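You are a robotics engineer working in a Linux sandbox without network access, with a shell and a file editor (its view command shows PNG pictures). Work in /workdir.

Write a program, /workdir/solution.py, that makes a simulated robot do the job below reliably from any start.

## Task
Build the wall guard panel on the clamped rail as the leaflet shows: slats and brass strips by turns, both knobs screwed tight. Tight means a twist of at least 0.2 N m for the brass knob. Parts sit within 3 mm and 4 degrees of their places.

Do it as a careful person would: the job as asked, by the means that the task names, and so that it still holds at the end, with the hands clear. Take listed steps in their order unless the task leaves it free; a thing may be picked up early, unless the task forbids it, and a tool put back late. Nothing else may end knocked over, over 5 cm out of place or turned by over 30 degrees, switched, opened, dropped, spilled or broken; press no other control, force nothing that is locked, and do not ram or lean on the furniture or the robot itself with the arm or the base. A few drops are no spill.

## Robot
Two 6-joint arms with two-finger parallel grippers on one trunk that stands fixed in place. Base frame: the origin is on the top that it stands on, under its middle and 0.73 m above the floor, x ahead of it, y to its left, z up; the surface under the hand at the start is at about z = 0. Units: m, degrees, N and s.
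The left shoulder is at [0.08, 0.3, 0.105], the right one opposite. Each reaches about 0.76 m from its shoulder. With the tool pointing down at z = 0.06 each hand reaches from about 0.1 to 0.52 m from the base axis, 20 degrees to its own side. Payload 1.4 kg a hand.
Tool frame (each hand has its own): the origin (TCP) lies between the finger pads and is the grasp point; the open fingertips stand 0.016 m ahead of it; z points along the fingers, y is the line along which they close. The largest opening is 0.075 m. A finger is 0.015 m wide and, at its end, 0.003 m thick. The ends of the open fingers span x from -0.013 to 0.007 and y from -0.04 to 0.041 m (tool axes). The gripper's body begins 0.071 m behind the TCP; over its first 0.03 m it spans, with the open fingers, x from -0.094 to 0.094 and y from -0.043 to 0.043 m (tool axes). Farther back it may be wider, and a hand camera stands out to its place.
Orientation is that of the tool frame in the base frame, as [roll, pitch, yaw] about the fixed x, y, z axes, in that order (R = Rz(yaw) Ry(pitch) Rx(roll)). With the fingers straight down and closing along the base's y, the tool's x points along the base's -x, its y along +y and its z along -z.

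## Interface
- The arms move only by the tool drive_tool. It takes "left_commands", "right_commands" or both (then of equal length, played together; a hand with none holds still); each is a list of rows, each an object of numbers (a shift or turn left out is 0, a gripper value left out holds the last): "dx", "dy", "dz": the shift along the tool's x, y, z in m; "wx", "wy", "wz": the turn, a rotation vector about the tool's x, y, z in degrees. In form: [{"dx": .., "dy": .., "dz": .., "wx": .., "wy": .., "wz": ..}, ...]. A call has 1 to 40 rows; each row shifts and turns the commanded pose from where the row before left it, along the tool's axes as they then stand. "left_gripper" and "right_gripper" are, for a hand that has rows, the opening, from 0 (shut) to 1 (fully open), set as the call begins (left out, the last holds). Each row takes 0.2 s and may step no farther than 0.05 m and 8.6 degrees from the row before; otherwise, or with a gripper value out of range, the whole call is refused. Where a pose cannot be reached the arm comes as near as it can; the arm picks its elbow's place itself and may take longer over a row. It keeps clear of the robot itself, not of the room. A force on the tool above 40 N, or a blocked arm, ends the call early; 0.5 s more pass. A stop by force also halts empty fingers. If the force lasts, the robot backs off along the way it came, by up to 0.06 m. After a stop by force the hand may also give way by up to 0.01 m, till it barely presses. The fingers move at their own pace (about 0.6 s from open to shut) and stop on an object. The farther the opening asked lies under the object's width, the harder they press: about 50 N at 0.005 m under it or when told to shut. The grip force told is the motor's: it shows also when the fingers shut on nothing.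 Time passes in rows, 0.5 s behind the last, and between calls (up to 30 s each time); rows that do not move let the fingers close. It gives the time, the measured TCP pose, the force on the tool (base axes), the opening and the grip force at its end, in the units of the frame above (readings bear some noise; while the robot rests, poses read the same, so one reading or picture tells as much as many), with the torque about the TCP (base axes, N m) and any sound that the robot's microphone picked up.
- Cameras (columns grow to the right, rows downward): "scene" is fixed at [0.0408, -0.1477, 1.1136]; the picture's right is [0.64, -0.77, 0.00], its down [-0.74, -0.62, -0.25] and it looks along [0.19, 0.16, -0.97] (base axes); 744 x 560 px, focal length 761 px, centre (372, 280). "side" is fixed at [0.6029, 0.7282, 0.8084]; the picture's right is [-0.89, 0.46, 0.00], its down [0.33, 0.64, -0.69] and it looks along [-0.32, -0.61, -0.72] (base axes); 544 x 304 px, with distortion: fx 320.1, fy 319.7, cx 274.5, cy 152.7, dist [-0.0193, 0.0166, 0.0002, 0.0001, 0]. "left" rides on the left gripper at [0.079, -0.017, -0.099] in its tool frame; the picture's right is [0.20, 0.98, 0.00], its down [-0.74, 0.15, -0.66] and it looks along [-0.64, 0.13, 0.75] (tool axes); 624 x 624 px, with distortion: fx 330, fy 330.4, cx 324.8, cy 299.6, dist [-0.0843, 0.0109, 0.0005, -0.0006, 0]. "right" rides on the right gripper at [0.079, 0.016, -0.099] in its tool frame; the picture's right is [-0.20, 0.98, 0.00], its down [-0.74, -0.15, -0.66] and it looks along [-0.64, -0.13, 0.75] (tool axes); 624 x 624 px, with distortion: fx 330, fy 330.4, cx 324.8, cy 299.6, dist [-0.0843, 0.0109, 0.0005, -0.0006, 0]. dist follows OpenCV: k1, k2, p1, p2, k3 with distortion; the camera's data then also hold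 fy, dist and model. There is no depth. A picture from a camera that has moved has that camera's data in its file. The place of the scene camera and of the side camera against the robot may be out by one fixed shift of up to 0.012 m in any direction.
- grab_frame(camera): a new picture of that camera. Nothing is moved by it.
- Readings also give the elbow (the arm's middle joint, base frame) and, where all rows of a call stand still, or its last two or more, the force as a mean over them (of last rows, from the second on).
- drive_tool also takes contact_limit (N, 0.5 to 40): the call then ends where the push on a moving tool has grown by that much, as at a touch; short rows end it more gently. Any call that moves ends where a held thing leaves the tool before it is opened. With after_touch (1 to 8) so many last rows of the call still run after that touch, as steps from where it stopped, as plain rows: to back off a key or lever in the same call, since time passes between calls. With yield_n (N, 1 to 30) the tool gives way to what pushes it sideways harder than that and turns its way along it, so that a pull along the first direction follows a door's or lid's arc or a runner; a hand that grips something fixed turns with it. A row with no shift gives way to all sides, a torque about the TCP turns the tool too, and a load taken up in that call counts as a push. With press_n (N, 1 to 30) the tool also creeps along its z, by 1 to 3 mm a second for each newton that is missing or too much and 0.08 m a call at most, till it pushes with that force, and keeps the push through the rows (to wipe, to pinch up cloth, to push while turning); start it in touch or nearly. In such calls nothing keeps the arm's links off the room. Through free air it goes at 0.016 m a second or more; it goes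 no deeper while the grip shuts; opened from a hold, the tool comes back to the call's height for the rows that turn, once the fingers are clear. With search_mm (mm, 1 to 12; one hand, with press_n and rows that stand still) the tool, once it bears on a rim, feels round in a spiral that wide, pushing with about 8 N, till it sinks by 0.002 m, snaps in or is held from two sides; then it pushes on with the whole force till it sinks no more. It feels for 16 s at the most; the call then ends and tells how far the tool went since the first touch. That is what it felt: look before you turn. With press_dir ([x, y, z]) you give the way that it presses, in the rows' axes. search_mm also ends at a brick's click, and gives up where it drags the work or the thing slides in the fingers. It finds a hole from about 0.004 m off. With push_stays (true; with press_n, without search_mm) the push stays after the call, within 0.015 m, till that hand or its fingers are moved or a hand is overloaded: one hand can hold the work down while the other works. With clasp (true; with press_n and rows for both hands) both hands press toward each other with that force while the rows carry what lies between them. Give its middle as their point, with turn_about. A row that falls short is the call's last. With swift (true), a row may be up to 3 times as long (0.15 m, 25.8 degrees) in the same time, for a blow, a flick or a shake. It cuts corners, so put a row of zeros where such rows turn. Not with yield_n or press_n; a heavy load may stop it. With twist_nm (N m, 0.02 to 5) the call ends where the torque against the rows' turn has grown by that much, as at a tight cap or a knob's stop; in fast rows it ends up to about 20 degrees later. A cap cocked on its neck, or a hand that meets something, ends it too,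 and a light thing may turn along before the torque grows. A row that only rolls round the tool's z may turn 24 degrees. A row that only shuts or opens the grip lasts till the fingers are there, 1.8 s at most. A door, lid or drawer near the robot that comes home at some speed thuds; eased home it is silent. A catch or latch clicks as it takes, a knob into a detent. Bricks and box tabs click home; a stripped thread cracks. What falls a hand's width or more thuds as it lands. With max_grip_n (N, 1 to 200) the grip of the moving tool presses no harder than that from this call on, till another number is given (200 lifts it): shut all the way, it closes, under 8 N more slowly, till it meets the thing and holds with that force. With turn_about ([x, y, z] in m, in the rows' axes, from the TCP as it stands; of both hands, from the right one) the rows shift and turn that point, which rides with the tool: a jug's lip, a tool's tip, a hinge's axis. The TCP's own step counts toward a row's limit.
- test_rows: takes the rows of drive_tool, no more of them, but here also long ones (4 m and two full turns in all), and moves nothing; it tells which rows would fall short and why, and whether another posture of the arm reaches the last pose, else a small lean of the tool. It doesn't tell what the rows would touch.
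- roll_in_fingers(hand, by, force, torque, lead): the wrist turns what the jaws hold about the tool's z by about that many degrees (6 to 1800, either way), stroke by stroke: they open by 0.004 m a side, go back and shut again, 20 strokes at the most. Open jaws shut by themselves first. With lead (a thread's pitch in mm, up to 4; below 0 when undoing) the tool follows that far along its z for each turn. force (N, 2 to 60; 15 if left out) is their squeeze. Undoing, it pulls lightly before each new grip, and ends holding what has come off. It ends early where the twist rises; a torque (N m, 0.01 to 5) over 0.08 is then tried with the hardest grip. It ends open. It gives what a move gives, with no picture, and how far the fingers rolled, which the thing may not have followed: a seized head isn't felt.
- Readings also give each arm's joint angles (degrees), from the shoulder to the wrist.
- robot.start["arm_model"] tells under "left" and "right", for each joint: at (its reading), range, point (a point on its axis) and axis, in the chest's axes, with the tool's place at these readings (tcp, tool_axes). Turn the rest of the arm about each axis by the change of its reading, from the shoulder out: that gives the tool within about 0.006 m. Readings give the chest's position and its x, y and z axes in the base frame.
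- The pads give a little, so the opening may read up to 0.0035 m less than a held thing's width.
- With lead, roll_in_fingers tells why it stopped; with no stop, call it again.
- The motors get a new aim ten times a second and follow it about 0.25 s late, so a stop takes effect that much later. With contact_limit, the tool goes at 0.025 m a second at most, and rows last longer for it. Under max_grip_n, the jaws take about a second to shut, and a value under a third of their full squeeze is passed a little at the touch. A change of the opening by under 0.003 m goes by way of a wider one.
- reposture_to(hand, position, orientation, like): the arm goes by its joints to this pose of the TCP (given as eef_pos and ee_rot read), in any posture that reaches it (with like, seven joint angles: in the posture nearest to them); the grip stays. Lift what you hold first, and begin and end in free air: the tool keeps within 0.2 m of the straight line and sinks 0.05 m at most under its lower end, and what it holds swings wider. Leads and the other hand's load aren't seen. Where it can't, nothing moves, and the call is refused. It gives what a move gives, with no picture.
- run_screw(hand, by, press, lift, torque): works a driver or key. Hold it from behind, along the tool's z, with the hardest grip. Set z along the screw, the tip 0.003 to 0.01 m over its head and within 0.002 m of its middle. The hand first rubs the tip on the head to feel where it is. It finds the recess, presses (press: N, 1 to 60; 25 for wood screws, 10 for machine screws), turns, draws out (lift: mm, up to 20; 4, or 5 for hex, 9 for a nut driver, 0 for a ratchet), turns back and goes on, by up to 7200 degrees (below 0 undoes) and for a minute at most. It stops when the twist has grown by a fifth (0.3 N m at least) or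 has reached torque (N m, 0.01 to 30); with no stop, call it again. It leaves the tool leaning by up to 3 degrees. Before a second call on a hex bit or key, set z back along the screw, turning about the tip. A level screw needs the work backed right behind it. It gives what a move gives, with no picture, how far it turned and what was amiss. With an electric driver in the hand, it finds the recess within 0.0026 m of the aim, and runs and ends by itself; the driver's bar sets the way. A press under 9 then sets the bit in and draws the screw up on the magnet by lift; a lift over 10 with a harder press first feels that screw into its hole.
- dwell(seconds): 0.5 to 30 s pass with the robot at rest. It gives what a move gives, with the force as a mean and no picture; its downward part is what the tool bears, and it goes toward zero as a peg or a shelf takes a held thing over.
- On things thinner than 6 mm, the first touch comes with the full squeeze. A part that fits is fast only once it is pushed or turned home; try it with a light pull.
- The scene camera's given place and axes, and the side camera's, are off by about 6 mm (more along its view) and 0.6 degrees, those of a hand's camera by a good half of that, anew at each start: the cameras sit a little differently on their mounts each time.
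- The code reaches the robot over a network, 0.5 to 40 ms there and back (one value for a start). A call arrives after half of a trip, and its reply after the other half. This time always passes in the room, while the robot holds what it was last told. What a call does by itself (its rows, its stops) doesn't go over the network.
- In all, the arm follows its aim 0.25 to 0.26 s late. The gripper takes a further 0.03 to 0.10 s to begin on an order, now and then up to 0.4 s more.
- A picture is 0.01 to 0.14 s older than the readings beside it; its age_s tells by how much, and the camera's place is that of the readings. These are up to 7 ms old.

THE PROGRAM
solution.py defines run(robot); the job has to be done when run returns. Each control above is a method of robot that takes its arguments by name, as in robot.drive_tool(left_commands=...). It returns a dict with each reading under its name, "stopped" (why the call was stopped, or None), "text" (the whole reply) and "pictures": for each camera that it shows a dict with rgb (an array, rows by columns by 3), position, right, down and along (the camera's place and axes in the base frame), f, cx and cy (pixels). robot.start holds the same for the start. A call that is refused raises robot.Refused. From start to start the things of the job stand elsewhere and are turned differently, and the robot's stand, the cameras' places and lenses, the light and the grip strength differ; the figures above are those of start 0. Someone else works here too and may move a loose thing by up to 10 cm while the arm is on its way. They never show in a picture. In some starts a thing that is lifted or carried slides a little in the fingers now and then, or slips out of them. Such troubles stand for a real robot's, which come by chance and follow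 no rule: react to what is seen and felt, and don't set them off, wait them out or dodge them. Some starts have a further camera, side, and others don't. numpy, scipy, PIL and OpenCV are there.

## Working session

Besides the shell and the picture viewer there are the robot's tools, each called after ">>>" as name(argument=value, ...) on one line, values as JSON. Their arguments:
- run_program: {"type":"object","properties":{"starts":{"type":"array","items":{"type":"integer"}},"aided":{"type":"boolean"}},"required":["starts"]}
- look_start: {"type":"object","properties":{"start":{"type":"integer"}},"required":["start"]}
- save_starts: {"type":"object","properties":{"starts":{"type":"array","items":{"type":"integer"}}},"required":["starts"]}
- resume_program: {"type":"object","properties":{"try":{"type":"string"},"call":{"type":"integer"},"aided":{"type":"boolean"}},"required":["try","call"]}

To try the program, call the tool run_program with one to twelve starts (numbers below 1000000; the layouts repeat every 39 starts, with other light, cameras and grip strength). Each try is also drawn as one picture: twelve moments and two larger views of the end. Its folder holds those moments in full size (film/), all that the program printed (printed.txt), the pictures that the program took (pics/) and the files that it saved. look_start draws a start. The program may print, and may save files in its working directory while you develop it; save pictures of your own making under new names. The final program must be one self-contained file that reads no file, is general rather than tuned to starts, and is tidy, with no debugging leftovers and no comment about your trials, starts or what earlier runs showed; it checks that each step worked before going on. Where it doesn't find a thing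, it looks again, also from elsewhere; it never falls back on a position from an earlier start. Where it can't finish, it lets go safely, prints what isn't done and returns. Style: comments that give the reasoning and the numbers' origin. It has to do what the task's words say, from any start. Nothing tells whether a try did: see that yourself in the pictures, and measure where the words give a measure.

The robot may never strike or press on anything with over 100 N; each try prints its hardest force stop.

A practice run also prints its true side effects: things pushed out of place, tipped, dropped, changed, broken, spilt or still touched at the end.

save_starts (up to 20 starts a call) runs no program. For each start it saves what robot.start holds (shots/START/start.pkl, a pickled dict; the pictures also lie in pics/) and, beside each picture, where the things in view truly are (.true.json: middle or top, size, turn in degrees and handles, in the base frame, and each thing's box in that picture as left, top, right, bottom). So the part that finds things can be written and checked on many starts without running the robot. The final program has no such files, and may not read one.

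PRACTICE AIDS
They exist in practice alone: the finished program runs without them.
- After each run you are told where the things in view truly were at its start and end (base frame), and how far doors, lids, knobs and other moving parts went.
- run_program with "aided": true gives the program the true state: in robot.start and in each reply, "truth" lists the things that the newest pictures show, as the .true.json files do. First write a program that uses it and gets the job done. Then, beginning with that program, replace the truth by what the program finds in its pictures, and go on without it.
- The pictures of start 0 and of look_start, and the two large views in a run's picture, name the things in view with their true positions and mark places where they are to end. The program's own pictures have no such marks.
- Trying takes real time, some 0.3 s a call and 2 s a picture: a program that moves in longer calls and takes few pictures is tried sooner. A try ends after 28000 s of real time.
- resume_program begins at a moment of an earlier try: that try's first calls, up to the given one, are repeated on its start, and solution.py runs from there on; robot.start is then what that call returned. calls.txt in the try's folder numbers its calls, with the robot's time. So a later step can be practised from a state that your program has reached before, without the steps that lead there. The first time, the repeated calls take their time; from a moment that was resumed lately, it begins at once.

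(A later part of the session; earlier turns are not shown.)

```bash
cd /workdir && cat src/55_plan.py
```

```text
# ------------------------------------------------------------------------------ grasps and routes

ROD, ROD_TOP, FOOT, STILE_TOP, RAIL_TOP = 0.128, 0.2035, 0.023, 0.175, 0.193
GROOVE = 0.115                          # from the rail's middle to the bottom of a groove
PAD = grid(np.linspace(-9, 7, 5), [0], np.linspace(-9, 15, 9)) * MM      # points on a pad, in the tool's frame
HALF_TURNS = [np.eye(4)] + [spin(axis, np.pi) for axis in 'xyz']


class Grasps:
    """All ways to take a kind of part across two of its faces: the tool's poses in the part's frame, the
    width between the pads, and a cost that grows as the hold gets weaker."""

    def __init__(self, kind, along, depths, weight):
        long = 2 if kind is KNOB else kind.half.argmax()
        axis, sides = np.eye(3)[long], np.delete(np.eye(3), long, 0)
        angle, lean, place, depth = grid(np.arange(0, 360, 15 if kind is KNOB else 90) * DEG,
                                         np.arange(0, 360, 6) * DEG, np.array(along) * MM, np.array(depths) * MM).T
        y = np.c_[np.cos(angle), np.sin(angle)] @ sides
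        z = np.cos(lean)[:, None] * np.cross(axis, y) + np.sin(lean)[:, None] * axis
        # Depth is how far the fingertips, 16 mm ahead of the grasp point, pass the part's axis.
        self.poses = pose(np.stack([np.cross(y, z), y, z], -1), np.outer(place, axis)) @ shift(MM, 0, depth - 0.016)
        self.directions = np.arange(len(y)) // (len(along) * len(depths))
        self.widths = np.full(len(y), 2 * kind.half[0]) if kind is KNOB else 2 * np.abs(y) @ kind.half
        pads = apply(self.poses, PAD)
        if kind is KNOB:                # the pads touch it along a line, below its dome
            touching = 3 * ((norm(pads[..., :2]) < 3 * MM) & (np.abs(pads[..., 2] + 3 * MM) < 7 * MM)).mean(1)
        else:
            touching = (np.abs(pads) < kind.half).all(-1).mean(1)
        self.costs = 3 * (1 - np.minimum(touching, 0.7)) + weight * np.abs(place) + np.where(touching < 0.18, np.inf, 0)


# The farther from its middle a part is held, the more its weight twists it in the fingers; brass is heavy.
GRASPS = {STILE: Grasps(STILE, range(-60, 61, 15), (8, 12, 16), 12),
          SLAT: Grasps(SLAT, range(-80, 81, 8), (1, 3, 5, 7), 12),
          STRIP: Grasps(STRIP, range(-65, 66, 5), (0, 1.5, 3, 4.5, 6), 40),
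          RAIL: Grasps(RAIL, range(-70, 71, 10), (3, 5, 7), 20),
          KNOB: Grasps(KNOB, (-6, -4, -2, 0), (3, 6), 0)}


class Route:
    """How a part is put down: its poses from the first, in free air, to the last, where it rests. It may be
    let go at any of the last few (slack) of them. Marks are the points of it that have to hit a hole."""

    def __init__(self, poses, marks=((0, 0, 0),), slack=1, builds=True):
        self.poses, self.marks, self.slack, self.builds = np.array(poses), np.array(marks, float), slack, builds


def stile_routes(jig, side):
    """Straight down the rod, the groove facing inward; a stile is the same either way up."""
    over_rod = jig.T @ shift(0, side * ROD) @ spin('z', -side * np.pi / 2) @ shift(3 * MM, 0, STILE.half[2])
    heights = np.r_[ROD_TOP + 8 * MM, np.linspace(ROD_TOP - 12 * MM, FOOT, 5)]
    return [Route(over_rod @ shift(z=heights) @ flip, apply(flip, np.array([[-3 * MM, 0, -STILE.half[2]]])))
            for flip in HALF_TURNS[:2]]


# Where the hand cannot go all the way down, a bar slides the rest. It would take 78 mm of slant to leave a groove.
SLIDES = np.array([48, 40, 32, 24, 18, 13, 9, 6, 3, 0]) * MM


def bar_routes(jig, kind, height, side):
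    """A bar is only 2 mm shorter than the grooves are apart. So one end goes in first, with the bar 3.5 mm short
    of that groove's bottom; it is then pushed up to the bottom, which gives the other end all of the play."""
    def end_at(short, z, slope):
        return (jig.T @ shift(0, side * (GROOVE - short), z) @ spin('z', side * np.pi / 2) @ spin('y', slope)
                @ shift(-kind.half[0], 0, kind.half[2]))

    inside = max(STILE_TOP - 12 * MM, height)
    entry = [end_at(4.5 * MM, STILE_TOP + 5 * MM, 3 * DEG), end_at(4.5 * MM, inside + 4 * MM, 3 * DEG),
             end_at(-1.5 * MM, inside + 4 * MM, 3 * DEG), end_at(-1.5 * MM, inside + 4 * MM, 0)]
    lifts = np.r_[np.linspace(inside - height, SLIDES[0], 3)[:-1], SLIDES].clip(0, inside - height)
    poses = np.array(entry + [end_at(MM, height + lift, 0) for lift in lifts])
    ends = np.array([[1, 0, -1], [-1, 0, -1]]) * kind.half
    return [Route(poses @ flip, apply(flip, ends), len(SLIDES)) for flip in HALF_TURNS]


def rail_routes(jig, side):
    """One hole after the other: the first rod then holds its end while the second hole is lined up."""
    def hole_at(z, slope):
        return (jig.T @ shift(0, side * ROD, z) @ spin('z', side * np.pi / 2) @ spin('y', slope)
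                @ shift(-ROD, 0, RAIL.half[2]))

    poses = np.array([hole_at(ROD_TOP + 6 * MM, 3 * DEG), hole_at(ROD_TOP - 8 * MM, 3 * DEG),
                      hole_at(ROD_TOP - 9 * MM, 0), hole_at(STILE_TOP, 0)])
    holes = np.array([[ROD, 0, -RAIL.half[2]], [-ROD, 0, -RAIL.half[2]]])
    return [Route(poses @ flip, apply(flip, holes)) for flip in HALF_TURNS]


STROKE = 80 * DEG


def knob_routes(jig, side):
    """Onto the rod's tip, then down it while it is turned clockwise by one stroke."""
    on_rod = jig.T @ shift(0, side * ROD, KNOB.half[2])
    poses = shift(z=[ROD_TOP + 6 * MM, ROD_TOP, ROD_TOP, RAIL_TOP, RAIL_TOP]) @ spin('z', np.array([0, 0, -1, -0.5, 0]) * STROKE)
    return [Route(on_rod @ spin('z', turn) @ poses, [[0, 0, -KNOB.half[2]]]) for turn in np.arange(0, 360, 15) * DEG]


def pick_poses(T):
    """The tool on its way in, at the part, and lifted."""
    return np.stack([T @ shift(z=-0.045), T @ shift(z=-0.02), T, shift(z=0.02) @ T, shift(z=0.045) @ T], -3)


class Plan:
    """One arm takes one part with one grasp along one route, and lets go at the route's pose number last."""

    def __init__(self, cost, arm, part, index, spare, route, last):
        self.cost, self.arm, self.part, self.route, self.last = cost, arm, part, route, last
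        self.grasp, self.width = GRASPS[part.kind].poses[index], GRASPS[part.kind].widths[index]
        self.opening = self.width + 2 * spare

    def postures(self):
        return self.arm.solve(np.r_[pick_poses(self.part.T @ self.grasp), self.route.poses[:self.last + 1] @ self.grasp])


def squeeze(gap):
    """Cost of a narrow gap."""
    return np.where(gap > 1.2 * MM, 2 * np.maximum(1 - gap / (5 * MM), 0) ** 2 + 0.5 * np.maximum(1 - gap / 0.015, 0), np.inf)


class Planner:
    """What it costs one arm to handle one kind of part. Grasps are given by their numbers. Costs that come
    from the joints are quick to work out, those from the gaps around the arm are slow."""

    SPARES = np.array([8, 4]) * MM      # how far each open finger stands off the part

    def __init__(self, space, kind):
        self.space, self.arm, self.kind, self.grasps = space, space.arm, kind, GRASPS[kind]
        self.firm = np.nonzero(np.isfinite(self.grasps.costs))[0]
        self.corners = np.r_[HAND_BALLS[[0, 4, 5, 9]], self.arm.hand(np.eye(4), 0)[-1:]]

    def strain(self, tools):
        """Cost of passing these poses near a joint's end, where little is left for corrections."""
        room = leeway(self.arm.solve(tools)).min(-1)
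        return np.where(room > 2.5 * DEG, 2 * np.maximum(1 - room / (12 * DEG), 0) ** 2, np.inf)

    def pick_strain(self, T, some):
        """Strain of taking the part from T, or of setting it down there."""
        tools = T @ self.grasps.poses[some]
        corners = carry(tools, self.corners)
        possible = (tools[..., 2, 2] < 0.1) & (corners[..., 2] - corners[..., 3] > 4 * MM).all(-1)
        possible[possible] = leeway(self.arm.solve(tools[possible])) > 0
        costs = np.full(possible.shape, np.inf)
        costs[possible] = self.strain(pick_poses(tools[possible]))
        return costs

    def pick_squeeze(self, T, some):
        """Cost of the gaps there, for each of the spares."""
        q, widths = self.arm.solve(pick_poses(T @ self.grasps.poses[some])), self.grasps.widths[some, None]
        return np.stack([0.7 * k + squeeze(self.space.clearance(q, widths + 2 * spare).min(1))
                         for k, spare in enumerate(self.SPARES)], 1)

    def route_strain(self, routes, some):
        """Strain along each of the routes (rows), as far as the hand has to go."""
        costs = np.full((len(routes), len(some)), np.inf)
        loose = [body for body in self.space.bodies if body.kind in KIT and not body.built]
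        for row, route in zip(costs, routes):
            if gaps_around(carry(route.poses, ball_chain(self.kind)), loose).min() > 0:
                near = np.nonzero(leeway(self.arm.solve(route.poses[0] @ self.grasps.poses[some])) > 0)[0]
                tools = route.poses[:len(route.poses) - route.slack + 1] @ self.grasps.poses[some[near], None]
                clear = gaps_around(carry(tools, self.corners), self.space.bodies).min((1, 2), initial=1) > 4 * MM
                row[near[clear]] = self.strain(tools[clear])
        return costs

    def route_squeeze(self, routes, some):
        """Cost of the gaps and of the part's slide, for each place to let go at; one route for each grasp."""
        poses = np.array([route.poses for route in routes])
        q = self.arm.solve(poses @ self.grasps.poses[some, None])
        gaps = np.where(leeway(q) > 2.5 * DEG, self.space.clearance(np.nan_to_num(q), self.grasps.widths[some, None] + 8 * MM), 0)
        slides = poses[..., 2, 3] - poses[:, -1:, 2, 3]
        return (squeeze(np.minimum.accumulate(gaps, 1)) + 100 * slides)[:, -routes[0].slack:]

    def plan(self, part, routes, bound):
        """The cheapest plan to bring the part along one of the routes, if one is below the bound."""
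        taking = self.grasps.costs[self.firm] + self.pick_strain(part.T, self.firm)
        usable, best = self.firm[taking < bound], None
        quick = taking[taking < bound] + self.route_strain(routes, usable)
        order = np.argsort(quick, None)[:3000]
        picking = np.full((len(usable), len(self.SPARES)), np.nan)
        # From the cheapest on, until the rest cannot win.
        for first in range(0, len(order), 50):
            numbers, some = np.unravel_index(order[first:first + 50], quick.shape)
            if quick[numbers[0], some[0]] >= bound:
                break
            new = np.unique(some[np.isnan(picking[some, 0])])
            picking[new] = self.pick_squeeze(part.T, usable[new])
            costs = quick[numbers, some] + picking[some].min(1)
            costs, some, numbers = (a[costs < bound] for a in (costs, some, numbers))
            if len(costs):
                totals = costs[:, None] + self.route_squeeze([routes[k] for k in numbers], usable[some])
                if totals.min() < bound:
                    bound, (i, j) = totals.min(), np.unravel_index(totals.argmin(), totals.shape)
                    route = routes[numbers[i]]
                    best = Plan(bound, self.arm, part, usable[some[i]], self.SPARES[picking[some[i]].argmin()],
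                                route, len(route.poses) - route.slack + j)
        return best

    def sample(self, costs, count):
        """Indices of some of the finite costs (last axis: the firm grasps), from all directions of the hand in turn."""
        finite = np.nonzero(np.isfinite(costs))
        direction = self.grasps.directions[self.firm[finite[-1]]]
        order = np.lexsort([costs[finite] + RANDOM.exponential(2, len(direction)), direction])
        rank = np.arange(len(order)) - np.searchsorted(direction[order], direction[order])
        chosen = order[np.argsort(rank, kind='stable')[:count]]
        return tuple(index[chosen] for index in finite)

    def takers(self, T):
        """Some grasps that take the part from T, and their costs."""
        costs = self.grasps.costs[self.firm] + self.pick_strain(T, self.firm)
        some, = self.sample(costs, 1000)
        return self.firm[some], costs[some] + self.pick_squeeze(T, self.firm[some]).min(1)

    def placers(self, routes):
        """Some grasps that bring the part along one of the routes, and their costs."""
        costs = self.grasps.costs[self.firm] + self.route_strain(routes, self.firm)
        numbers, some = self.sample(costs, 800)
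        if not len(some):
            return some, np.zeros(0)
        return self.firm[some], costs[numbers, some] + self.route_squeeze([routes[k] for k in numbers], self.firm[some]).min(1)


def free_places(space, kind, jig):
    """Poses in which the part can rest on the bare table, well apart from everything."""
    rests = {STILE: HALF_TURNS[:2] + list(spin('y', 90 * DEG) @ spin('z', np.arange(4) * 90 * DEG)),
             RAIL: HALF_TURNS[:2], KNOB: HALF_TURNS[:1]}.get(kind) or spin('x', np.arange(4) * 90 * DEG)
    rests = np.array([shift(z=-apply(rest, kind.box_corners[0])[:, 2].min()) @ rest for rest in rests])
    x, y, turn = RANDOM.uniform([0.1, jig.T[1, 3] - 0.42, 0], [jig.T[0, 3] + 0.1, jig.T[1, 3] + 0.42, 2 * np.pi], (40000, 3)).T
    poses = shift(x, y) @ spin('z', turn) @ rests[RANDOM.integers(len(rests), size=len(x))]
    others = [body for body in space.bodies if body.kind is not TABLE]
    gaps = gaps_around(carry(poses, ball_chain(kind)), others, np.r_[MAST_BALLS, COLUMN_BALLS]).min(1)
    return poses[gaps > 0.012][:600]


def staging_plan(part, jig, takers, placers, bound):
    """The cheapest plan to set the part down at a place from which it can be taken better. Takers and placers
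    are (planner, grasps, costs) for the two legs; the plan's cost is that of both."""
    places = free_places(placers[0][0].space, part.kind, jig)
    legs = []
    for leg in (takers, placers):
        leg = [(planner, some[costs < bound][:200], costs[costs < bound][:200]) for planner, some, costs in leg]
        legs.append([(planner, some, costs + planner.pick_strain(places[:, None], some)) for planner, some, costs in leg])
    quick, best = sum(np.min([costs.min(1, initial=np.inf) for _, _, costs in leg], 0) for leg in legs), None
    for k in np.argsort(quick)[:80]:
        if quick[k] >= bound:
            break
        winners = []
        for leg in legs:
            options = [(np.inf, None, None)]
            for planner, some, costs in leg:
                top = np.argsort(costs[k])[:min(10, np.isfinite(costs[k]).sum())]
                options += zip(costs[k, top] + planner.pick_squeeze(places[k], some[top]).min(1), [planner] * 10, some[top])
            winners.append(min(options, key=lambda option: option[0]))
        (first, planner, index), (second, _, _) = winners
        if first + second < bound:
            bound, spare = first + second, planner.SPARES[planner.pick_squeeze(part.T, [index]).argmin()]
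            best = Plan(bound, planner.arm, part, index, spare, Route(shift(z=[0.04, 0.005, 0]) @ places[k], builds=False), 2)
    return best
```

```bash
cd /workdir && cat src/60_bench.py src/70_job.py
```

```text
# ------------------------------------------------------------------------- looking and travelling

# Postures (degrees, for the left arm) that keep the whole arm above the tallest thing on the bench, even
# with 9 degrees of error in the wrist. The survey turns every joint widely, as the calibration needs.
LIFTED, PARKED = (0, 18, 58, 80, 0, 0), (0, -45, 100, 80, 0, 0)
SURVEY = [(-21, -41, 101, 81, 11, -19), (-15, -45, 109, 80, 23, -79), (10, -30, 83, 78, 1, -105),
          (8, -18, 71, 79, -8, -95), (-4, 29, 58, 78, 51, -89), (-48, 10, 65, 81, 11, -94),
          (-43, -10, 89, 70, -39, -90), (-6, -14, 110, 14, 56, 110), (-47, -5, 84, 81, -22, 93),
          (-41, -11, 104, 82, -56, 107), (-24, -33, 115, 74, -52, 63)]


def sightlines(eyes, points):
    """What a look from each eye tells about each point: the inverse covariance of its position. Across
    the line of sight it is good to about 0.4 mm and a pixel, along it not at all."""
    lines = points - eyes[..., None, :]
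    error = 0.4 * MM + norm(lines) / 330
    return (np.eye(3) - unit(lines)[..., None] * unit(lines)[..., None, :]) / error[..., None, None] ** 2


class Bench:
    """The robot and what it knows of the things before it."""

    def __init__(self, robot):
        self.robot = robot
        self.arms = [Arm(robot, name) for name in ('left', 'right')]
        self.fixed = [Camera(name, picture) for name, picture in robot.start['pictures'].items()
                      if name not in ('left', 'right')]
        self.jig, self.furniture, self.parts = None, [], []

    def other(self, arm):
        return self.arms[arm is self.arms[0]]

    def visible(self):
        return [self.jig] + self.parts

    def obstacles(self, but=None):
        return [body for body in self.visible() + self.furniture if body is not but]

    def space(self, arm, but=None):
        other = self.other(arm)
        held = [] if other.load is None else [carry(other.tool() @ other.hold, ball_chain(other.load.kind))]
        return Space(arm, self.obstacles(but or arm.load), np.concatenate([other.balls()] + held))

    def picture(self, camera):
        picture = self.robot.grab_frame(camera=camera.name)['pictures'][camera.name]
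        for arm in self.arms:
            if arm.camera is camera:
                arm.locate(camera_pose(picture) @ inv(camera.seat))
        view = View(camera, picture)
        view.postures = [(arm.q, arm.opening) for arm in self.arms]
        self.mask(view)
        return view

    def mask(self, view):
        view.hide(np.concatenate([MAST_BALLS] + [arm.balls(*posture)[SEEN_BY_ITSELF if arm.camera is view.camera else slice(None)]
                                                 for arm, posture in zip(self.arms, view.postures)]))

    def calibrate(self):
        """Surveys the bench with both hands, and from those pictures finds the rail and the errors of arms
        and cameras. Returns the pictures."""
        for arm in self.arms:
            arm.follow([arm.mirror(LIFTED), arm.mirror(PARKED)], 0.2)
        views = [self.picture(camera) for camera in self.fixed]
        self.jig = jig = find_jig(views)
        for arm in self.arms:
            for posture in SURVEY:
                arm.follow([arm.mirror(posture)], 0.25)
                views.append(self.picture(arm.camera))
            arm.follow([arm.mirror(PARKED)], 0.25)
        for camera in self.fixed + [arm.camera for arm in self.arms]:
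            aim_roughly([view for view in views if view.camera is camera], jig)
        for reaches in ((10, 6), (5, 3)):
            align(views, {jig: spread([1e-5, 1e-5, 3 * DEG], [0.02, 0.02, 1e-5])}, [jig], reaches)
            learn(views)
            for view in views:
                self.mask(view)
        self.furniture = [Body(TABLE, jig.T), Body(ROOM, jig.T), Body(LEAFLET, jig.T @ shift(0.115) @ spin('y', 35 * DEG))]
        return views

    def refine(self, views):
        """With the parts as further landmarks, the calibration gets its final form."""
        for reaches in ((5, 3), (3,)):
            left_over = align(views, {part: part.doubt(2 * MM, 2 * MM) for part in self.parts}, self.visible(), reaches, [self.jig])
            learn(views, left_over if len(reaches) == 1 else None)

    def travel(self, arm, goal):
        """Takes the arm, with its load, around all things to this posture."""
        carried = np.zeros((0, 4)) if arm.load is None else carry(arm.hold, ball_chain(arm.load.kind))
        way = self.space(arm).way(goal, arm.opening, carried)
        if way is None:
            raise Setback(f'the {arm.name} arm finds no free way')
        for posture in way:
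            arm.follow([posture], 0.22 if arm.load is None else 0.15)
        if arm.load is not None:
            arm.load.T = arm.tool() @ arm.hold

    def vantages(self, arm, points, known, busy=np.zeros((0, 4)), screens=np.zeros((0, 4))):
        """Postures from which the arm's camera adds most to what is known (inverse covariances) of these points,
        the best first. The arm keeps off the busy balls; the screens are balls that hide things."""
        view = arm.camera.blank_view(arm.hand(np.eye(4), arm.opening)[:-10])
        seat = arm.camera.true_seat(arm.camera.errors)
        q = random_postures(12000)
        q = np.r_[[arm.q], np.clip(arm.q + RANDOM.normal(0, 12 * DEG, (500, 6)), q.min(0), q.max(0)), q]
        eyes = arm.tool(q) @ seat
        seen = apply(inv(eyes), points)
        shown = view.shows(seen)[1] & (norm(seen) > 0.09) & (norm(seen[..., :2]) < 0.8 * seen[..., 2])
        useful = shown.any(1) & (eyes[:, 2, 3] > 0.08)
        q, eyes, shown = q[useful], eyes[useful, :3, 3], shown[useful]

        def worth():
            gain = np.linalg.slogdet(known + sightlines(eyes, points) * shown[..., None, None])[1] - np.linalg.slogdet(known)[1]
            return np.sqrt(np.maximum(gain, 0)).mean(1) * (1 - 0.03 * norm(q - arm.q))

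        best = np.argsort(-worth())[:400]
        space = self.space(arm)
        best = best[Space(arm, space.bodies, np.r_[space.balls, busy]).clearance(q[best], arm.opening) > 0.02][:120]
        q, eyes, shown = q[best], eyes[best], shown[best]
        lines = eyes[:, None] - points
        steps = np.linspace(0.025, norm(lines), 25)[..., None]
        rays = np.concatenate([points + steps * unit(lines), np.full_like(steps, 2 * MM)], -1)
        shown &= gaps_around(rays, self.obstacles(self.other(arm).load), screens).min(0) > 0
        return q[np.argsort(-worth())]

    def go_to_any(self, arm, postures):
        """Travels to the first of the postures that there is a way to."""
        for posture in postures[:4]:
            try:
                if np.abs(posture - arm.q).max() > 0.5 * DEG:
                    self.travel(arm, posture)
                return
            except Setback as setback:
                reason = setback
        raise Setback(f'the {arm.name} arm finds no place to look from') if not len(postures) else reason

    def measure(self, part, doubt, views, reaches=(12, 7, 4, 3)):
        """Aligns the part with these pictures. Returns the share of its edges that they show."""
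        bodies = self.visible()
        align(views, {part: doubt}, bodies, reaches, [body for body in bodies if body is not part])
        shown, total = agreement(views, part, bodies)
        return shown / (total + 10)


# -------------------------------------------------------------------------------------- the job

class Job(Bench):
    """The steps of the work."""

    def loose(self, kind):
        return [part for part in self.parts if part.kind is kind and not part.built]

    def plan(self, parts, routes, bound=12.0):
        """The best plan for any of the parts with either arm; routes(arm) gives the routes to choose from."""
        best = None
        for part in parts:
            for arm in self.arms:
                best = best_plan(Space(arm, self.obstacles(part)), part, routes(arm), best.cost if best else bound) or best
        return best

    def post_observer(self, plan):
        """Puts the idle arm where it is out of the way and sees the part as it goes in."""
        arm, route = plan.arm, plan.route
        points = apply(route.poses[0], route.marks)
        hover = arm.solve(route.poses[0] @ plan.grasp)
        eye = (arm.tool(hover) @ arm.camera.seat)[:3, 3]
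        known = np.diag(np.array([4, 4, 1.5]) ** -2.0) / MM ** 2 + 0.1 * sightlines(eye, points)
        busy = np.concatenate([arm.balls(plan.postures(), plan.opening)[:, ::2].reshape(-1, 4),
                               carry(np.r_[route.poses, [plan.part.T]], ball_chain(plan.part.kind)).reshape(-1, 4)])
        observer = self.other(arm)
        self.go_to_any(observer, self.vantages(observer, points, known, busy, arm.balls(hover, plan.width)))

    def take(self, plan):
        """Checks from just above that the part is still there, then takes and lifts it."""
        arm, part = plan.arm, plan.part
        arm.grip(plan.opening)
        self.travel(arm, plan.postures()[0])
        before = part.T
        views = [self.picture(arm.camera)]
        share = self.measure(part, spread([0.3 * DEG, 0.3 * DEG, 1.5 * DEG], [2 * MM, 2 * MM, 0.5 * MM]), views, (8, 5, 3))
        note('take', plan, share, offset(part.T, before), views)
        if share < 0.5:
            raise Setback(f'the {part.kind.name} is not where it was')
        learn(views)
        poses = pick_poses(part.T @ plan.grasp)
        arm.glide(poses[:2])
        arm.home_in(poses[2], within=MM)
        arm.grip(0)
        note('grip', arm)
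        arm.load, arm.hold = part, inv(arm.tool()) @ part.T
        arm.glide(poses[3:])
        note('lift', arm)

    def measure_load(self, arm):
        """Finds how the part sits in the fingers, from the hand's own camera and the others."""
        views = [self.picture(camera) for camera in (arm.camera, self.other(arm).camera, self.fixed[0])]
        part, tool = arm.load, arm.tool()
        part.T = before = tool @ arm.hold
        # Between the pads it can slide, and turn about the line of closing, far more than anything else.
        to_part = linalg.block_diag(tool[:3, :3], tool[:3, :3])
        to_part[3:, :3] = np.cross(tool[:3, :3].T, part.T[:3, 3] - tool[:3, 3]).T
        doubt = to_part @ spread(np.array([1, 4, 1]) * DEG, np.array([4, 1.5, 4]) * MM) @ to_part.T
        share = self.measure(part, doubt, views)
        note('load', arm, share, offset(part.T, before), views)
        if share < 0.5:
            raise Setback(f'the {part.kind.name} is not seen in the fingers')
        arm.hold = inv(tool) @ part.T

    def miss(self, arm, T, marks):
        """How far each mark of the held part is from where the pose T puts it."""
        return apply(arm.tool() @ arm.hold, marks) - apply(T, marks)

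    def line_up(self, arm, T, marks, within):
        """Measures and corrects until the marks of the held part are where the pose T puts them."""
        for _ in range(4):
            self.measure_load(arm)
            miss = norm(self.miss(arm, T, marks)).max()
            arm.home_in(T @ inv(arm.hold), apply(arm.hold, marks)[0])
            note('lined', self.miss(arm, T, marks), miss)
            if miss < within:
                return

    def let_go(self, arm, width):
        """Opens the fingers a little and draws the hand away, straight back or straight up."""
        part, tool = arm.load, arm.tool()
        arm.grip(width + 8 * MM)
        arm.load = None
        ends = [tool @ shift(z=-0.05), shift(z=max(0.04, 0.195 - tool[2, 3])) @ tool, shift(z=0.03) @ tool]
        ways = [arm.solve(between(tool, end)) for end in ends]
        gaps = [self.space(arm).clearance(way, arm.opening) if leeway(way).min() > 0 else -np.ones(1) for way in ways]
        arm.glide([ends[np.argmax([2 * gap.min() + gap[-1] for gap in gaps])]], 0.08)

    def put_in(self, plan):
        arm, part, route = plan.arm, plan.part, plan.route
        self.travel(arm, arm.solve(route.poses[0] @ inv(arm.hold)))
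        self.line_up(arm, route.poses[0], route.marks, 2.5 * MM)
        entry = {STILE: 2, RAIL: 3}.get(part.kind, 4)
        for T in route.poses[1:entry]:
            note('entry', arm.glide([T @ inv(arm.hold)], 0.025, free=False), arm)
        self.measure_load(arm)
        note('in', self.miss(arm, route.poses[entry - 1], route.marks), 0)
        note('down', arm.glide(route.poses[entry:plan.last + 1] @ inv(arm.hold), 0.05, free=False), arm)
        part.T = route.poses[-1]
        self.let_go(arm, plan.width)
        views = [self.picture(camera) for camera in (arm.camera, self.other(arm).camera)]
        share = self.measure(part, part.doubt(2 * MM, 2 * MM), views)
        note('seat', arm, share, offset(part.T, route.poses[-1]), views)
        part.built = route.builds

    def place(self, parts, routes):
        plan = self.plan(parts, routes)
        if plan is None:
            raise Setback('no plan')
        self.post_observer(plan)
        self.take(plan)
        self.put_in(plan)
        return plan
```

```bash
cd /workdir && cat dev/rec.py dev/note.py dev/x2.py dev/lab.py tmp/p1.py tmp/p3.py tmp/short.py; cat tmp/o1.txt tmp/o2.txt
```

```text
import pickle as _pk, time as _tm
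class Recorder:
    """dev only: logs every call (without the pixels)"""
    def __init__(s,robot):
        s._r=robot; s.start=robot.start; s.Refused=robot.Refused; s.log=[]; s.n=0; s.now=robot.start.get('time',0); s.npic=0
        s.log.append(('start',{},s.strip(robot.start)))
    def strip(s,r): return {k:({c:{a:b for a,b in p.items() if a!='rgb'} for c,p in v.items()} if k=='pictures' else v) for k,v in r.items()}
    def __getattr__(s,name):
        f=getattr(s._r,name)
        def call(**kw):
            r=f(**kw); s.n+=1; s.now=r.get('time',s.now); s.npic+=len(r.get('pictures',{}))
            s.log.append((name,kw,s.strip(r)))
            for k in r:
                if 'reach' in k: print('   !',k,r[k])
            if r['stopped']: print('   STOP',s.n,r['stopped'])
            for l in r['text'].split('\n'):
                if 'sound' in l or 'heard' in l: print('   SOUND',s.n,l)
            return r
        return call
    def save(s): _pk.dump(s.log,open('log.pkl','wb'))
np.set_printoptions(precision=1,suppress=True,linewidth=220); cv2.setNumThreads(1)
JOB=None; _N=[0]
def _f(d): return np.r_[d[:3]/DEG,d[3:]/MM]
def _describe(p):
    T=p.part.T@p.grasp; U=p.route.poses[p.last]@p.grasp; L=2 if p.part.kind is KNOB else p.part.kind.half.argmax(); c=apply(p.grasp,np.array([[-MM,0,.012]]))[0]
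    return f"{p.part.kind.name} {((p.part.T[:3,3]-JOB.jig.T[:3,3])/MM).round()} {p.arm.name[0]}{p.cost:.1f}(t{np.arccos(-T[2,2])/DEG:.0f}/{np.arccos(-U[2,2])/DEG:.0f} u{abs(c[L])/MM:.0f} w{p.width/MM:.0f} fall{(p.route.poses[p.last]-p.route.poses[-1])[2,3]/MM:.0f})"
def note(tag,*a):
    o=[]; r=JOB.robot
    for x in a:
        if isinstance(x,Plan): o.append(_describe(x))
        elif isinstance(x,Arm): o.append(f"{x.name[0]} w{x.opening/MM:.1f} g{x.reply[x.name+'_grasp_force']:.0f} F{np.array(x.reply[x.name+'_wrist_force'])}")
        elif isinstance(x,list) and x and isinstance(x[0],View):
            ims=[]
            for v in x:
                im=(255*(v.rgb[...,::-1]/255.)**0.7).astype('u1').copy(); B=JOB.visible(); e=Edges(v,B,B); pl,w=e.candidates(3); ok=(w*np.exp(-.5*pl**2)).max(1,initial=0)>.1
                for p,k in zip(e.pixels.round().astype(int),ok): im[p[1],p[0]]=(0,255,0) if k else (255,0,255)
                ims.append(cv2.copyMakeBorder(im[:624,:800],0,624-min(624,len(im)),0,0,0)); o.append(f"{v.camera.name[0]}{norm(offset(v.T,v.expected)[3:])/MM:.1f}")
            cv2.imwrite(f'n{r.n:04d}_{tag}.jpg',np.hstack(ims),[cv2.IMWRITE_JPEG_QUALITY,92])
        elif isinstance(x,np.ndarray): o.append(str(_f(x) if x.shape==(6,) else (x/MM).ravel()))
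        elif isinstance(x,float): o.append(f'{x:.2f}' if abs(x)>.03 else f'{x/MM:.1f}mm')
        else: o.append(str(x))
    print(f'{r.n:4d} {r.now:4.0f}s {tag:5s}',' '.join(o),flush=True)
def snapshot(job):
    """dev only: the job's knowledge, so that resume_program can go on from this call"""
    K={k:k.name for k in KIT}
    S=dict(jig=job.jig.T,parts=[(p.kind.name,p.T,p.built) for p in job.parts],cams={c.name:(c.errors,c.doubt) for c in job.fixed+[a.camera for a in job.arms]},
        arms=[(a.aim,a.droop,a.drag,a.camera.seat) for a in job.arms],start=job.robot.start if 'pictures' in job.robot.start else None,leaflet=job.furniture[1].T)
    _pk.dump(S,open(f'snap{job.robot.n}.pkl','wb')); print('SNAP',job.robot.n)
def run(robot):
    global JOB
    robot=Recorder(robot); JOB=job=Job(robot)
    try:
        views=job.calibrate(); job.parts,_=find_parts(views,job.jig,[job.jig],KIT); job.refine(views)
        note('found',len(job.parts),_tm.process_time()); snapshot(job)
        sides=[1,-1]
        while sides:
            p=job.place(job.loose(STILE),lambda a:[r for s in sides for r in stile_routes(job.jig,s)])
            sides.remove(np.sign((inv(job.jig.T)@p.part.T)[1,3])); snapshot(job)
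        z=FOOT
        for k in [SLAT,STRIP]*2:
            job.place([b for b in job.loose(k) if abs(b.T[2,2])>.5],lambda a:bar_routes(job.jig,k,z,a.side)); z+=2*k.half[2]; snapshot(job)
    except Setback as e: print('SETBACK',e)
    finally: robot.save(); print(_tm.process_time())
import os; os.environ['OMP_NUM_THREADS']=os.environ['OPENBLAS_NUM_THREADS']='1'
import sys; sys.path.insert(0,'/workdir/dev')
from sol import *
import sol,pickle,glob,json,time
cv2.setNumThreads(1)
np.set_printoptions(precision=2,suppress=True,linewidth=200)
FX={int(k):v for k,v in json.load(open('/workdir/dev/fx.json')).items()}
def load(run):
    run=glob.glob('/workdir/runs/'+run)[0]
    log=pickle.load(open(run+'/log.pkl','rb')); fs=sorted(glob.glob(run+'/pics/*.png'),key=lambda f:int(os.path.basename(f).split('_')[0]))
    for c,p in log[0][2]['pictures'].items(): p['file']=run+f'/pics/000_{c}.png'
    fs=[f for f in fs if '/000_' not in f]
    for n,kw,r in log[1:]:
        for c,p in r.get('pictures',{}).items(): p['file']=fs.pop(0); assert c in p['file']
    return log
def rgb(p): p=dict(p); p['rgb']=np.ascontiguousarray(cv2.imread(p['file'])[...,::-1]); return p
def truth(start):
    T={}
    for f in sorted(glob.glob(f'/workdir/shots/{start%39}/pics/*.true.json')):
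        for t in json.load(open(f))['things']: T[(t['name'],tuple(t['centre']))]=t
    return list(T.values())
KINDS={'grooved stile':STILE,'teak slat':SLAT,'brass strip':STRIP,'top rail':RAIL,'brass knob':KNOB}
def tbodies(start):
    return [Body(KINDS[t['name']],shift(*t['centre'])@spin('z',t['yaw']*DEG)@spin('x',t['tilt']*DEG if t['tilt']==90 else 0)) for t in truth(start) if t['name'] in KINDS and (t['tilt']<30 or t['tilt']==90)]
def show(v,bodies=(),balls=None,k=1.5,world=None):
    im=cv2.resize((255*(v.rgb[...,::-1]/255.)**0.65).astype('u1'),None,fx=k,fy=k,interpolation=cv2.INTER_CUBIC)
    if len(bodies):
        e=Edges(v,list(bodies),world or list(bodies)); pl,w=e.candidates(3); ok=(w*np.exp(-.5*pl**2)).max(1)>.1
        for p,o in zip(e.pixels,ok): cv2.circle(im,tuple(int(a) for a in((p+.5)*k-.5)*8),8,(0,255,0) if o else (255,0,255),-1,cv2.LINE_AA,3)
    if balls is not None:
        m=cv2.resize((v.robot_depth<9).astype('u1'),None,fx=4*k,fy=4*k,interpolation=cv2.INTER_NEAREST)
        cv2.drawContours(im,cv2.findContours(m,cv2.RETR_LIST,cv2.CHAIN_APPROX_NONE)[0],-1,(0,255,255),1)
    return im
def sheet(ims,cols,f='/workdir/tmp/a.png'):
    h=max(i.shape[0] for i in ims);w=max(i.shape[1] for i in ims); ims=[np.pad(i,((0,h-i.shape[0]),(0,w-i.shape[1]),(0,0))) for i in ims]
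    ims+=[0*ims[0]]*(-len(ims)%cols); cv2.imwrite(f,np.vstack([np.hstack(ims[i:i+cols]) for i in range(0,len(ims),cols)]))
def survey_views(run):
    log=load(run)
    class R: start=log[0][2]
    arms={n:Arm(R,n) for n in('left','right')}; cams={n:a.camera for n,a in arms.items()}
    for c,p in R.start['pictures'].items(): cams.setdefault(c,Camera(c,p))
    V=[]
    for n,kw,r in log[1:]:
        if 'time' in r:
            for a in arms.values(): a.read(r)
        for c,p in r.get('pictures',{}).items():
            v=View(cams[c],rgb(p)); v.state={n:(a.q,a.opening) for n,a in arms.items()}; V.append(v)
    def rehide():
        for v in V:
            for n,a in arms.items(): a.q,a.opening=v.state[n]
            v.hide(np.concatenate([a.balls()[slice(ARM_COUNT,-10) if n==v.camera.name else slice(None)] for n,a in arms.items()]+[MAST_BALLS]))
    rehide()
    return arms,V,rehide
def calibrated(s):
    arms,V,rehide=survey_views(f'007_start{s}'); V=V[:24]
    Ts,J,err=pickle.load(open(f'/workdir/tmp/cal{s}.pkl','rb'))
    for v,T in zip(V,Ts): v.camera.errors=err[v.camera.name]; v.predict(); v.T=T
    rehide(); return arms,V,Body(JIG,J),rehide
def zoom(v,P,bodies,world=None,r=60,k=4,gam=.65):
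    c=v.pixel(apply(inv(v.T),np.array([P]))[0]).round().astype(int); M=np.array([[k,0,-(c[0]-r)*k+(k-1)/2],[0,k,-(c[1]-r)*k+(k-1)/2]],float)
    im=cv2.warpAffine((255*(v.rgb[...,::-1]/255.)**gam).astype('u1'),M,(2*r*k,2*r*k),flags=cv2.INTER_CUBIC)
    if len(bodies):
        e=Edges(v,list(bodies),world or list(bodies),spacing=3)
        for p in e.pixels: cv2.circle(im,tuple(int(a) for a in (M@[*p,1])*8),7,(255,0,0),-1,cv2.LINE_AA,3)
    return im
def nearest(V,P,n):
    d=[norm(v.T[:3,3]-P)/v.focal[0] if v.shows(apply(inv(v.T),np.array([P])+[[0,0,0],[.01,0,0],[0,.01,0],[-.01,-.01,0]]))[1].all() else 9 for v in V]
    return [V[i] for i in np.argsort(d)[:n]]
def world(s):
    """arms (uncalibrated), jig, room, parts of layout s from the truth"""
    st=pickle.load(open(f'/workdir/shots/{s}/start.pkl','rb'))
    class R: start=st
    arms=[Arm(R,n) for n in('left','right')]; jig=Body(JIG,shift(*FX[s]))
    room=[Body(TABLE,jig.T),Body(ROOM,jig.T),Body(LEAFLET,jig.T@shift(.115)@spin('y',35*DEG))]
    f=f'/workdir/tmp/parts{s}.pkl'
    if os.path.exists(f):
        G=shift(*FX[s])@inv(pickle.load(open(f'/workdir/tmp/cal{s}.pkl','rb'))[1]); K={k.name:k for k in KIT}
        P=[Body(K[n],G@T) for n,T in pickle.load(open(f,'rb'))]; B=tbodies(s)
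        P=[next((b for b in B if b.kind is p.kind and norm(b.T[:3,3]-p.T[:3,3])<.01),p) if p.kind is not STILE else p for p in P]
    else: P=tbodies(s)
    return arms,jig,room,P
def describe(p):
    if p is None: return '--'
    T=p.part.T@p.grasp; U=p.route.poses[p.last]@p.grasp; L=2 if p.part.kind is KNOB else p.part.kind.half.argmax(); c=apply(p.grasp,np.array([[-MM,0,.012]]))[0]
    return f"{p.arm.name[0]}{p.cost:.1f}(t{np.arccos(-T[2,2])/DEG:.0f}/{np.arccos(-U[2,2])/DEG:.0f} u{abs(c[L])/MM:.0f} w{p.width/MM:.0f}"+(f" fall{(p.route.poses[p.last]-p.route.poses[-1])[2,3]/MM:.0f}" if p.last<len(p.route.poses)-1 else '')+')'
import sys; sys.path.insert(0,'/workdir/dev')
from lab import *
for s in map(int,sys.argv[1:]):
    arms,jig,room,P=world(s); t0=time.process_time(); o=[]
    def pl(p): return [Planner(Space(a,[jig]+room+[b for b in P if b is not p]),p.kind) for a in arms]
    def direct(parts,routes,bound=14):
        best=None
        for p in parts:
            for k in pl(p): best=k.plan(p,routes(k.arm),best.cost if best else bound) or best
        return best
    def staged(parts,routes,bound):
        best=None
        for p in parts:
            K=pl(p); best=staging_plan(p,jig,[(k,*k.takers(p.T)) for k in K],[(k,*k.placers(routes(k.arm))) for k in K],best.cost if best else bound) or best
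        return best
    def step(k,routes):
        L=[b for b in P if b.kind is k and not b.built]
        p=direct(L,routes)
        if p is None or p.cost>9:
            q=staged(L,routes,p.cost-1 if p else 25)
            if q: o.append('{'+describe(q)+(' vs %.1f'%p.cost if p else '')+'}'); q.part.T=q.route.poses[-1]; p=direct([q.part],routes)
        o.append(describe(p)+('' if p else f'[{k.name} '+' '.join(str(((b.T[:3,3]-jig.T[:3,3])/MM).round()) for b in L)+']'))
        b=p.part if p else L[0] if L else Body(k,np.eye(4))
        b.T=(p.route if p else routes(arms[0])[0]).poses[-1]; b.built=True
        if b not in P: P.append(b)
        return b
    panel=Body(PANEL,jig.T)
    for p in P:
        if p.kind is STILE or panel.distance(apply(p.T,ball_chain(p.kind)[:,:3])).min()>.09: continue
        later=[Planner(Space(a,[jig,panel]+room+[b for b in P if b is not p and b.kind is KNOB]),p.kind) for a in arms]
        c=min(k.takers(p.T)[1].min(initial=99) for k in later)
        if c>5.5:
            K=pl(p); R=knob_routes(jig,1)
            q=staging_plan(p,jig,[(k,*k.takers(p.T)) for k in K],[(k,*k.placers(R if p.kind is KNOB else rail_routes(jig,k.arm.side) if p.kind is RAIL else bar_routes(jig,p.kind,.12,k.arm.side))) for k in K],25)
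            o.append('{EARLY %.1f %s %s '%(c,p.kind.name,((p.T[:3,3]-jig.T[:3,3])/MM).round())+describe(q)+'}')
            if q: p.T=q.route.poses[-1]
    sides=[1,-1]
    for _ in range(2):
        b=step(STILE,lambda a:[r for sd in sides for r in stile_routes(jig,sd)]); sides.remove(np.sign((inv(jig.T)@b.T)[1,3]))
    z=FOOT; o.append('\n   ')
    for k in [SLAT,STRIP]*5:
        step(k,lambda a:bar_routes(jig,k,z,a.side)); z+=2*k.half[2]
    o.append('\n   '); step(RAIL,lambda a:rail_routes(jig,a.side))
    sides=[1,-1]
    for _ in range(2):
        b=step(KNOB,lambda a:[r for sd in sides for r in knob_routes(jig,sd)]); sides.remove(np.sign((inv(jig.T)@b.T)[1,3]))
    print(s,FX[s],' '.join(o),f't{time.process_time()-t0:.0f}',flush=True)
import sys; sys.path.insert(0,'/workdir/dev')
from lab import *
def case(s,xy,z=None):
    arms,jig,room,P=world(s)
    for b,sd in zip([b for b in P if b.kind is STILE],(1,-1)): b.T=stile_routes(jig,sd)[0].poses[-1]; b.built=True
    p=min(P,key=lambda b:norm((b.T[:2,3]-jig.T[:2,3])/MM-xy)); print('==',s,p.kind.name,p.T[:3,:3].ravel())
    K=[Planner(Space(a,[jig]+room+[b for b in P if b is not p]),p.kind) for a in arms]
    for k in K:
        some,c=k.takers(p.T); print(k.arm.name,'takers',len(c),np.isfinite(c).sum(),c.min(initial=99))
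        if len(c) and not np.isfinite(c).any():
            q=k.arm.solve(pick_poses(p.T@k.grasps.poses[some])); g=k.space.clearance(q,.018).min(1); i=g.argmax(); B=k.arm.balls(q[i],.018)
            for b in k.space.bodies:
                G=gaps_around(B,[b]).min(0)
                if G.min()<.005: print('    best gap',g[i]/MM,b.kind.name,G.min()/MM,'ball',G.argmin(),ARM_COUNT,FINGER_COUNT)
        if z:
            some,c=k.placers(bar_routes(jig,p.kind,z,k.arm.side)); print('    placers',len(c),np.isfinite(c).sum(),np.sort(c)[:5])
    F=free_places(K[0].space,p.kind,jig); print('places',len(F))
case(27,(-20,-243),.041); case(10,(-131,-420)); case(16,(-22,-429)); case(32,(22,-417)); case(17,(-39,-162),.161)
arms,jig,room,P=world(27)
for b,sd in zip([b for b in P if b.kind is STILE],(1,-1)): b.T=stile_routes(jig,sd)[0].poses[-1]; b.built=True
for a in arms:
    k=Planner(Space(a,[jig]+room+[b for b in P if b.built]),STRIP); R=bar_routes(jig,STRIP,.041,a.side)
    c=k.grasps.costs[k.firm]+k.route_strain(R[:1],k.firm)[0]; i=np.nonzero(np.isfinite(c))[0]; g=k.firm[i]
    sq=np.concatenate([k.route_squeeze(R[:1]*len(x),x) for x in np.array_split(g,10)]); tot=c[i]+sq.min(1); T=R[0].poses[-1]@k.grasps.poses[g]; t=np.round(np.arccos(-T[:,2,2])/DEG)
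    low=(carry(shift(z=.006-T[0,2,3]*0-.047)@T,k.corners)); low=(low[...,2]-low[...,3]).min(1)
    for tt in np.unique(t):
        m=(t==tt)&np.isfinite(tot)
        if m.any(): j=np.nonzero(m)[0][tot[m].argmin()]; print(a.name,tt,m.sum(),tot[j].round(1),SLIDES[sq[j].argmin()],'cam above table',(low[j]/MM).round(1))
import sys,re
t=sys.stdin.read().replace('\n    ',' ')
for l in t.split('\n'):
    it=re.findall(r'--\[.*?\]\]|--\[[a-z ]*\]|\{.*?\}|[lr]\d+\.\d\(.*?\)',l)
    print(l[:20].split(']')[0]+']',' '.join(f'{i}:{x}' for i,x in enumerate(it) if x[0] in '-{' or float(x[1:x.index('(')])>6.5),l.split()[-1:] )
8 [0.425, -0.015] {EARLY 99.0 knob [-36.  39.  10.] --} r1.4(t72/72 u14 w28) l1.8(t84/84 u45 w36) 
    l3.8(t42/42 u58 w10 fall6) r5.8(t42/42 u58 w10) l3.6(t48/48 u62 w10) r5.8(t42/42 u58 w10) l3.9(t42/42 u58 w10) r5.7(t36/36 u52 w10 fall9) l2.6(t36/36 u47 w10 fall3) r5.0(t36/36 u27 w10) l5.4(t6/90 u72 w18 fall13) r5.8(t36/36 u47 w10) 
    l3.4(t42/42 u21 w32) r3.3(t30/30 u1 w26) --[knob [-36.  39.  10.]] t28
10 [0.375, 0.035] r1.5(t84/84 u29 w36) {l1.8(t36/36 u10 w28)} l0.9(t66/66 u5 w36) 
    l2.7(t36/36 u57 w10 fall3) r5.0(t36/36 u54 w10) l2.6(t30/30 u50 w10) r5.0(t36/36 u54 w10) l2.6(t30/30 u50 w10) r5.5(t30/30 u56 w10 fall6) l3.0(t30/30 u50 w10) r4.4(t30/30 u22 w10) l2.6(t30/30 u17 w10) r5.2(t36/36 u28 w10) 
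    r2.7(t36/36 u1 w32) l3.1(t30/30 u1 w26) r3.2(t30/30 u1 w26) t23
16 [0.425, -0.015] l1.2(t72/72 u4 w28) {l1.8(t60/60 u6 w28)} r0.9(t60/60 u2 w36) 
    l2.8(t48/48 u63 w10 fall3) r5.6(t42/42 u58 w10) l3.9(t42/42 u58 w10) r5.6(t42/42 u58 w10) l4.4(t0/90 u8 w18 fall13) r5.6(t42/42 u58 w10) l2.6(t36/36 u47 w10 fall3) r3.7(t36/36 u27 w10) l3.1(t42/42 u42 w10) r5.8(t36/36 u47 w10) 
    r3.4(t42/42 u11 w32) r3.3(t30/30 u1 w26) l3.4(t42/42 u1 w26) t20
17 [0.425, -0.065] l0.9(t66/66 u2 w36) {r1.8(t54/54 u7 w28)} r0.9(t66/66 u2 w36) 
    {l6.0(t0/0 u0 w10)} r3.5(t42/42 u62 w10) r5.0(t36/36 u54 w10) --[slat [145. 424.   9.] [-20. 280.  15.] [-112.  336.   15.] [-20. 243.  15.]] r5.0(t36/36 u54 w10) l5.7(t42/42 u47 w10 fall32) r5.0(t36/36 u54 w10) l2.7(t42/42 u47 w10 fall3) r4.0(t36/36 u27 w10) l2.1(t42/42 u23 w10) --[brass strip [ -39. -162.    5.]] 
    r3.8(t36/36 u31 w32) r3.4(t30/30 u1 w26) l3.6(t36/36 u1 w26) t82
21 [0.425, 0.035] l0.9(t60/60 u2 w36) l1.3(t1/84 u14 w36) 
    l2.9(t42/42 u63 w10 fall3) --[brass strip [  46. -413.    6.] [ -20. -243.   12.] [ -20. -280.   12.] [  -4. -361.   12.] [ -20. -206.   12.]] l3.3(t36/36 u57 w10) r8.6(t36/36 u52 w10 fall40) l3.3(t36/36 u57 w10) r5.8(t36/36 u47 w10 fall13) l2.7(t42/42 u47 w10 fall3) r3.8(t36/36 u27 w10) l2.8(t36/36 u10 w10) r2.8(t42/42 u7 w10) 
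    l3.5(t42/42 u11 w32) l3.3(t30/30 u1 w26) --[knob ] t40
38 [0.425, -0.015] {EARLY 99.0 knob [ 40. 104.  10.] --} r0.9(t60/60 u2 w36) {r1.8(t30/30 u10 w36)} l0.9(t60/60 u2 w36) 
    l3.1(t48/48 u79 w10 fall3) r5.5(t42/42 u58 w10) l3.7(t48/48 u62 w10) r5.5(t42/42 u58 w10) l4.1(t42/42 u58 w10) r5.5(t42/42 u58 w10) l3.2(t36/36 u50 w10) r3.7(t36/36 u27 w10) l2.1(t36/36 u15 w10) r4.1(t36/36 u7 w10) 
    l3.4(t42/42 u21 w32) r3.3(t30/30 u1 w26) --[knob [ 40. 104.  10.]] t26
3 [0.425, -0.015] l0.9(t24/78 u2 w36) l1.3(t78/78 u28 w28) 
    l3.9(t48/48 u62 w10 fall3) r5.1(t42/42 u60 w10) l3.9(t42/42 u58 w10) r6.0(t42/42 u58 w10) l3.9(t42/42 u58 w10) r5.9(t24/90 u17 w12 fall13) l2.6(t36/36 u47 w10 fall3) r3.7(t36/36 u27 w10) l2.9(t42/42 u26 w10) {r6.8(t0/0 u0 w10)} r4.1(t36/36 u7 w10) 
    r3.4(t42/42 u11 w32) r3.1(t30/30 u1 w26) {r9.1(t12/12 u2 w26)} l3.5(t36/36 u1 w26) t30
27 [0.425, 0.035] l0.9(t60/60 u2 w36) r0.9(t60/60 u6 w28) 
    l2.8(t48/48 u63 w10 fall3) --[brass strip [ -39. -181.    6.] [ -20. -243.   12.] [ -20. -280.   12.] [ -11. -335.   12.] [ -99. -405.    6.]] l2.5(t48/48 u63 w10) r8.6(t36/36 u52 w10 fall40) l3.3(t36/36 u57 w10) r5.8(t36/36 u47 w10 fall13) l3.4(t36/36 u50 w10) r3.8(t36/36 u27 w10) l4.3(t0/90 u0 w18 fall13) {r7.5(t0/0 u0 w10)} r4.7(t36/36 u12 w10) 
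    l3.5(t42/42 u11 w32) l3.0(t30/30 u1 w26) r3.5(t36/36 u1 w26) t51
31 [0.425, 0.035] l1.0(t72/72 u1 w36) r1.8(t90/90 u60 w36) 
    l3.5(t42/42 u62 w10) r6.2(t48/48 u62 w10) l3.3(t42/42 u58 w10) r9.0(t36/36 u46 w10 fall48) l3.3(t42/42 u58 w10) r5.8(t36/36 u47 w10 fall13) l2.7(t42/42 u47 w10 fall3) r5.0(t36/36 u27 w10) l3.4(t42/42 u58 w10) {r7.2(t0/0 u10 w10)} l4.2(t36/36 u7 w10) 
    l3.5(t42/42 u11 w32) l3.3(t30/30 u1 w26) r4.1(t36/36 u1 w26) t46
32 [0.425, 0.035] r0.9(t60/60 u2 w36) {r4.0(t36/36 u50 w28)} l0.9(t60/60 u2 w36) 
    l3.5(t42/42 u62 w10) r6.3(t0/90 u20 w12 fall18) l3.3(t42/42 u58 w10) r9.0(t36/36 u46 w10 fall48) l3.3(t42/42 u58 w10) r5.8(t36/36 u47 w10 fall13) l2.7(t42/42 u47 w10 fall3) r5.1(t36/36 u27 w10) l2.9(t42/42 u26 w10) r4.8(t36/36 u12 w10) 
    l3.5(t42/42 u11 w32) l3.3(t30/30 u1 w26) {l8.3(t18/18 u1 w26)} r3.5(t36/36 u1 w26) t44
23 [0.375, 0.035] {EARLY 99.0 brass strip [  41. -178.    6.] r11.3(t0/0 u10 w10)} r0.9(t66/66 u2 w36) l1.2(t48/48 u12 w36) 
    l2.7(t36/36 u57 w10 fall3) r5.0(t36/36 u54 w10) l2.5(t30/30 u50 w10) r5.0(t36/36 u54 w10) l2.5(t30/30 u50 w10) r5.5(t30/30 u56 w10 fall6) l2.4(t30/30 u50 w10) r4.3(t30/30 u17 w10) l2.6(t30/30 u17 w10) r7.5(t36/36 u58 w10) 
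    r2.7(t36/36 u1 w32) l3.1(t30/30 u1 w26) {l6.4(t6/6 u1 w26)} r3.2(t30/30 u1 w26) t32
28 [0.425, -0.115] r0.9(t60/60 u4 w36) {l2.5(t72/72 u29 w28)} r0.9(t60/60 u2 w36) 
    r3.3(t36/36 u55 w10 fall3) r5.0(t36/36 u54 w10) r4.1(t42/42 u57 w10) r5.0(t36/36 u54 w10) l5.9(t42/42 u47 w10 fall32) r6.5(t36/36 u58 w10) l3.0(t42/42 u47 w10 fall3) r4.5(t48/48 u37 w10) l3.1(t48/48 u26 w10) r4.8(t36/36 u2 w10) 
    r4.1(t36/36 u59 w32) r3.5(t30/30 u1 w26) {r7.3(t24/24 u1 w26)} l3.7(t36/36 u1 w26) t19
25 [0.425, 0.035] {r1.8(t18/18 u11 w36)} r0.9(t60/60 u2 w36) r1.4(t90/90 u45 w36) 
    l3.5(t42/42 u57 w10 fall3) r5.2(t48/48 u63 w10) l3.4(t42/42 u62 w10) l7.0(t36/36 u58 w10) l4.2(t36/36 u54 w10) r5.8(t36/36 u52 w10 fall9) l3.4(t36/36 u50 w10) r3.8(t36/36 u27 w10) l3.0(t42/42 u34 w10) r4.8(t36/36 u12 w10) 
    l3.2(t30/30 u1 w32) l3.1(t30/30 u1 w26) r3.2(t36/36 u1 w26) t20
```

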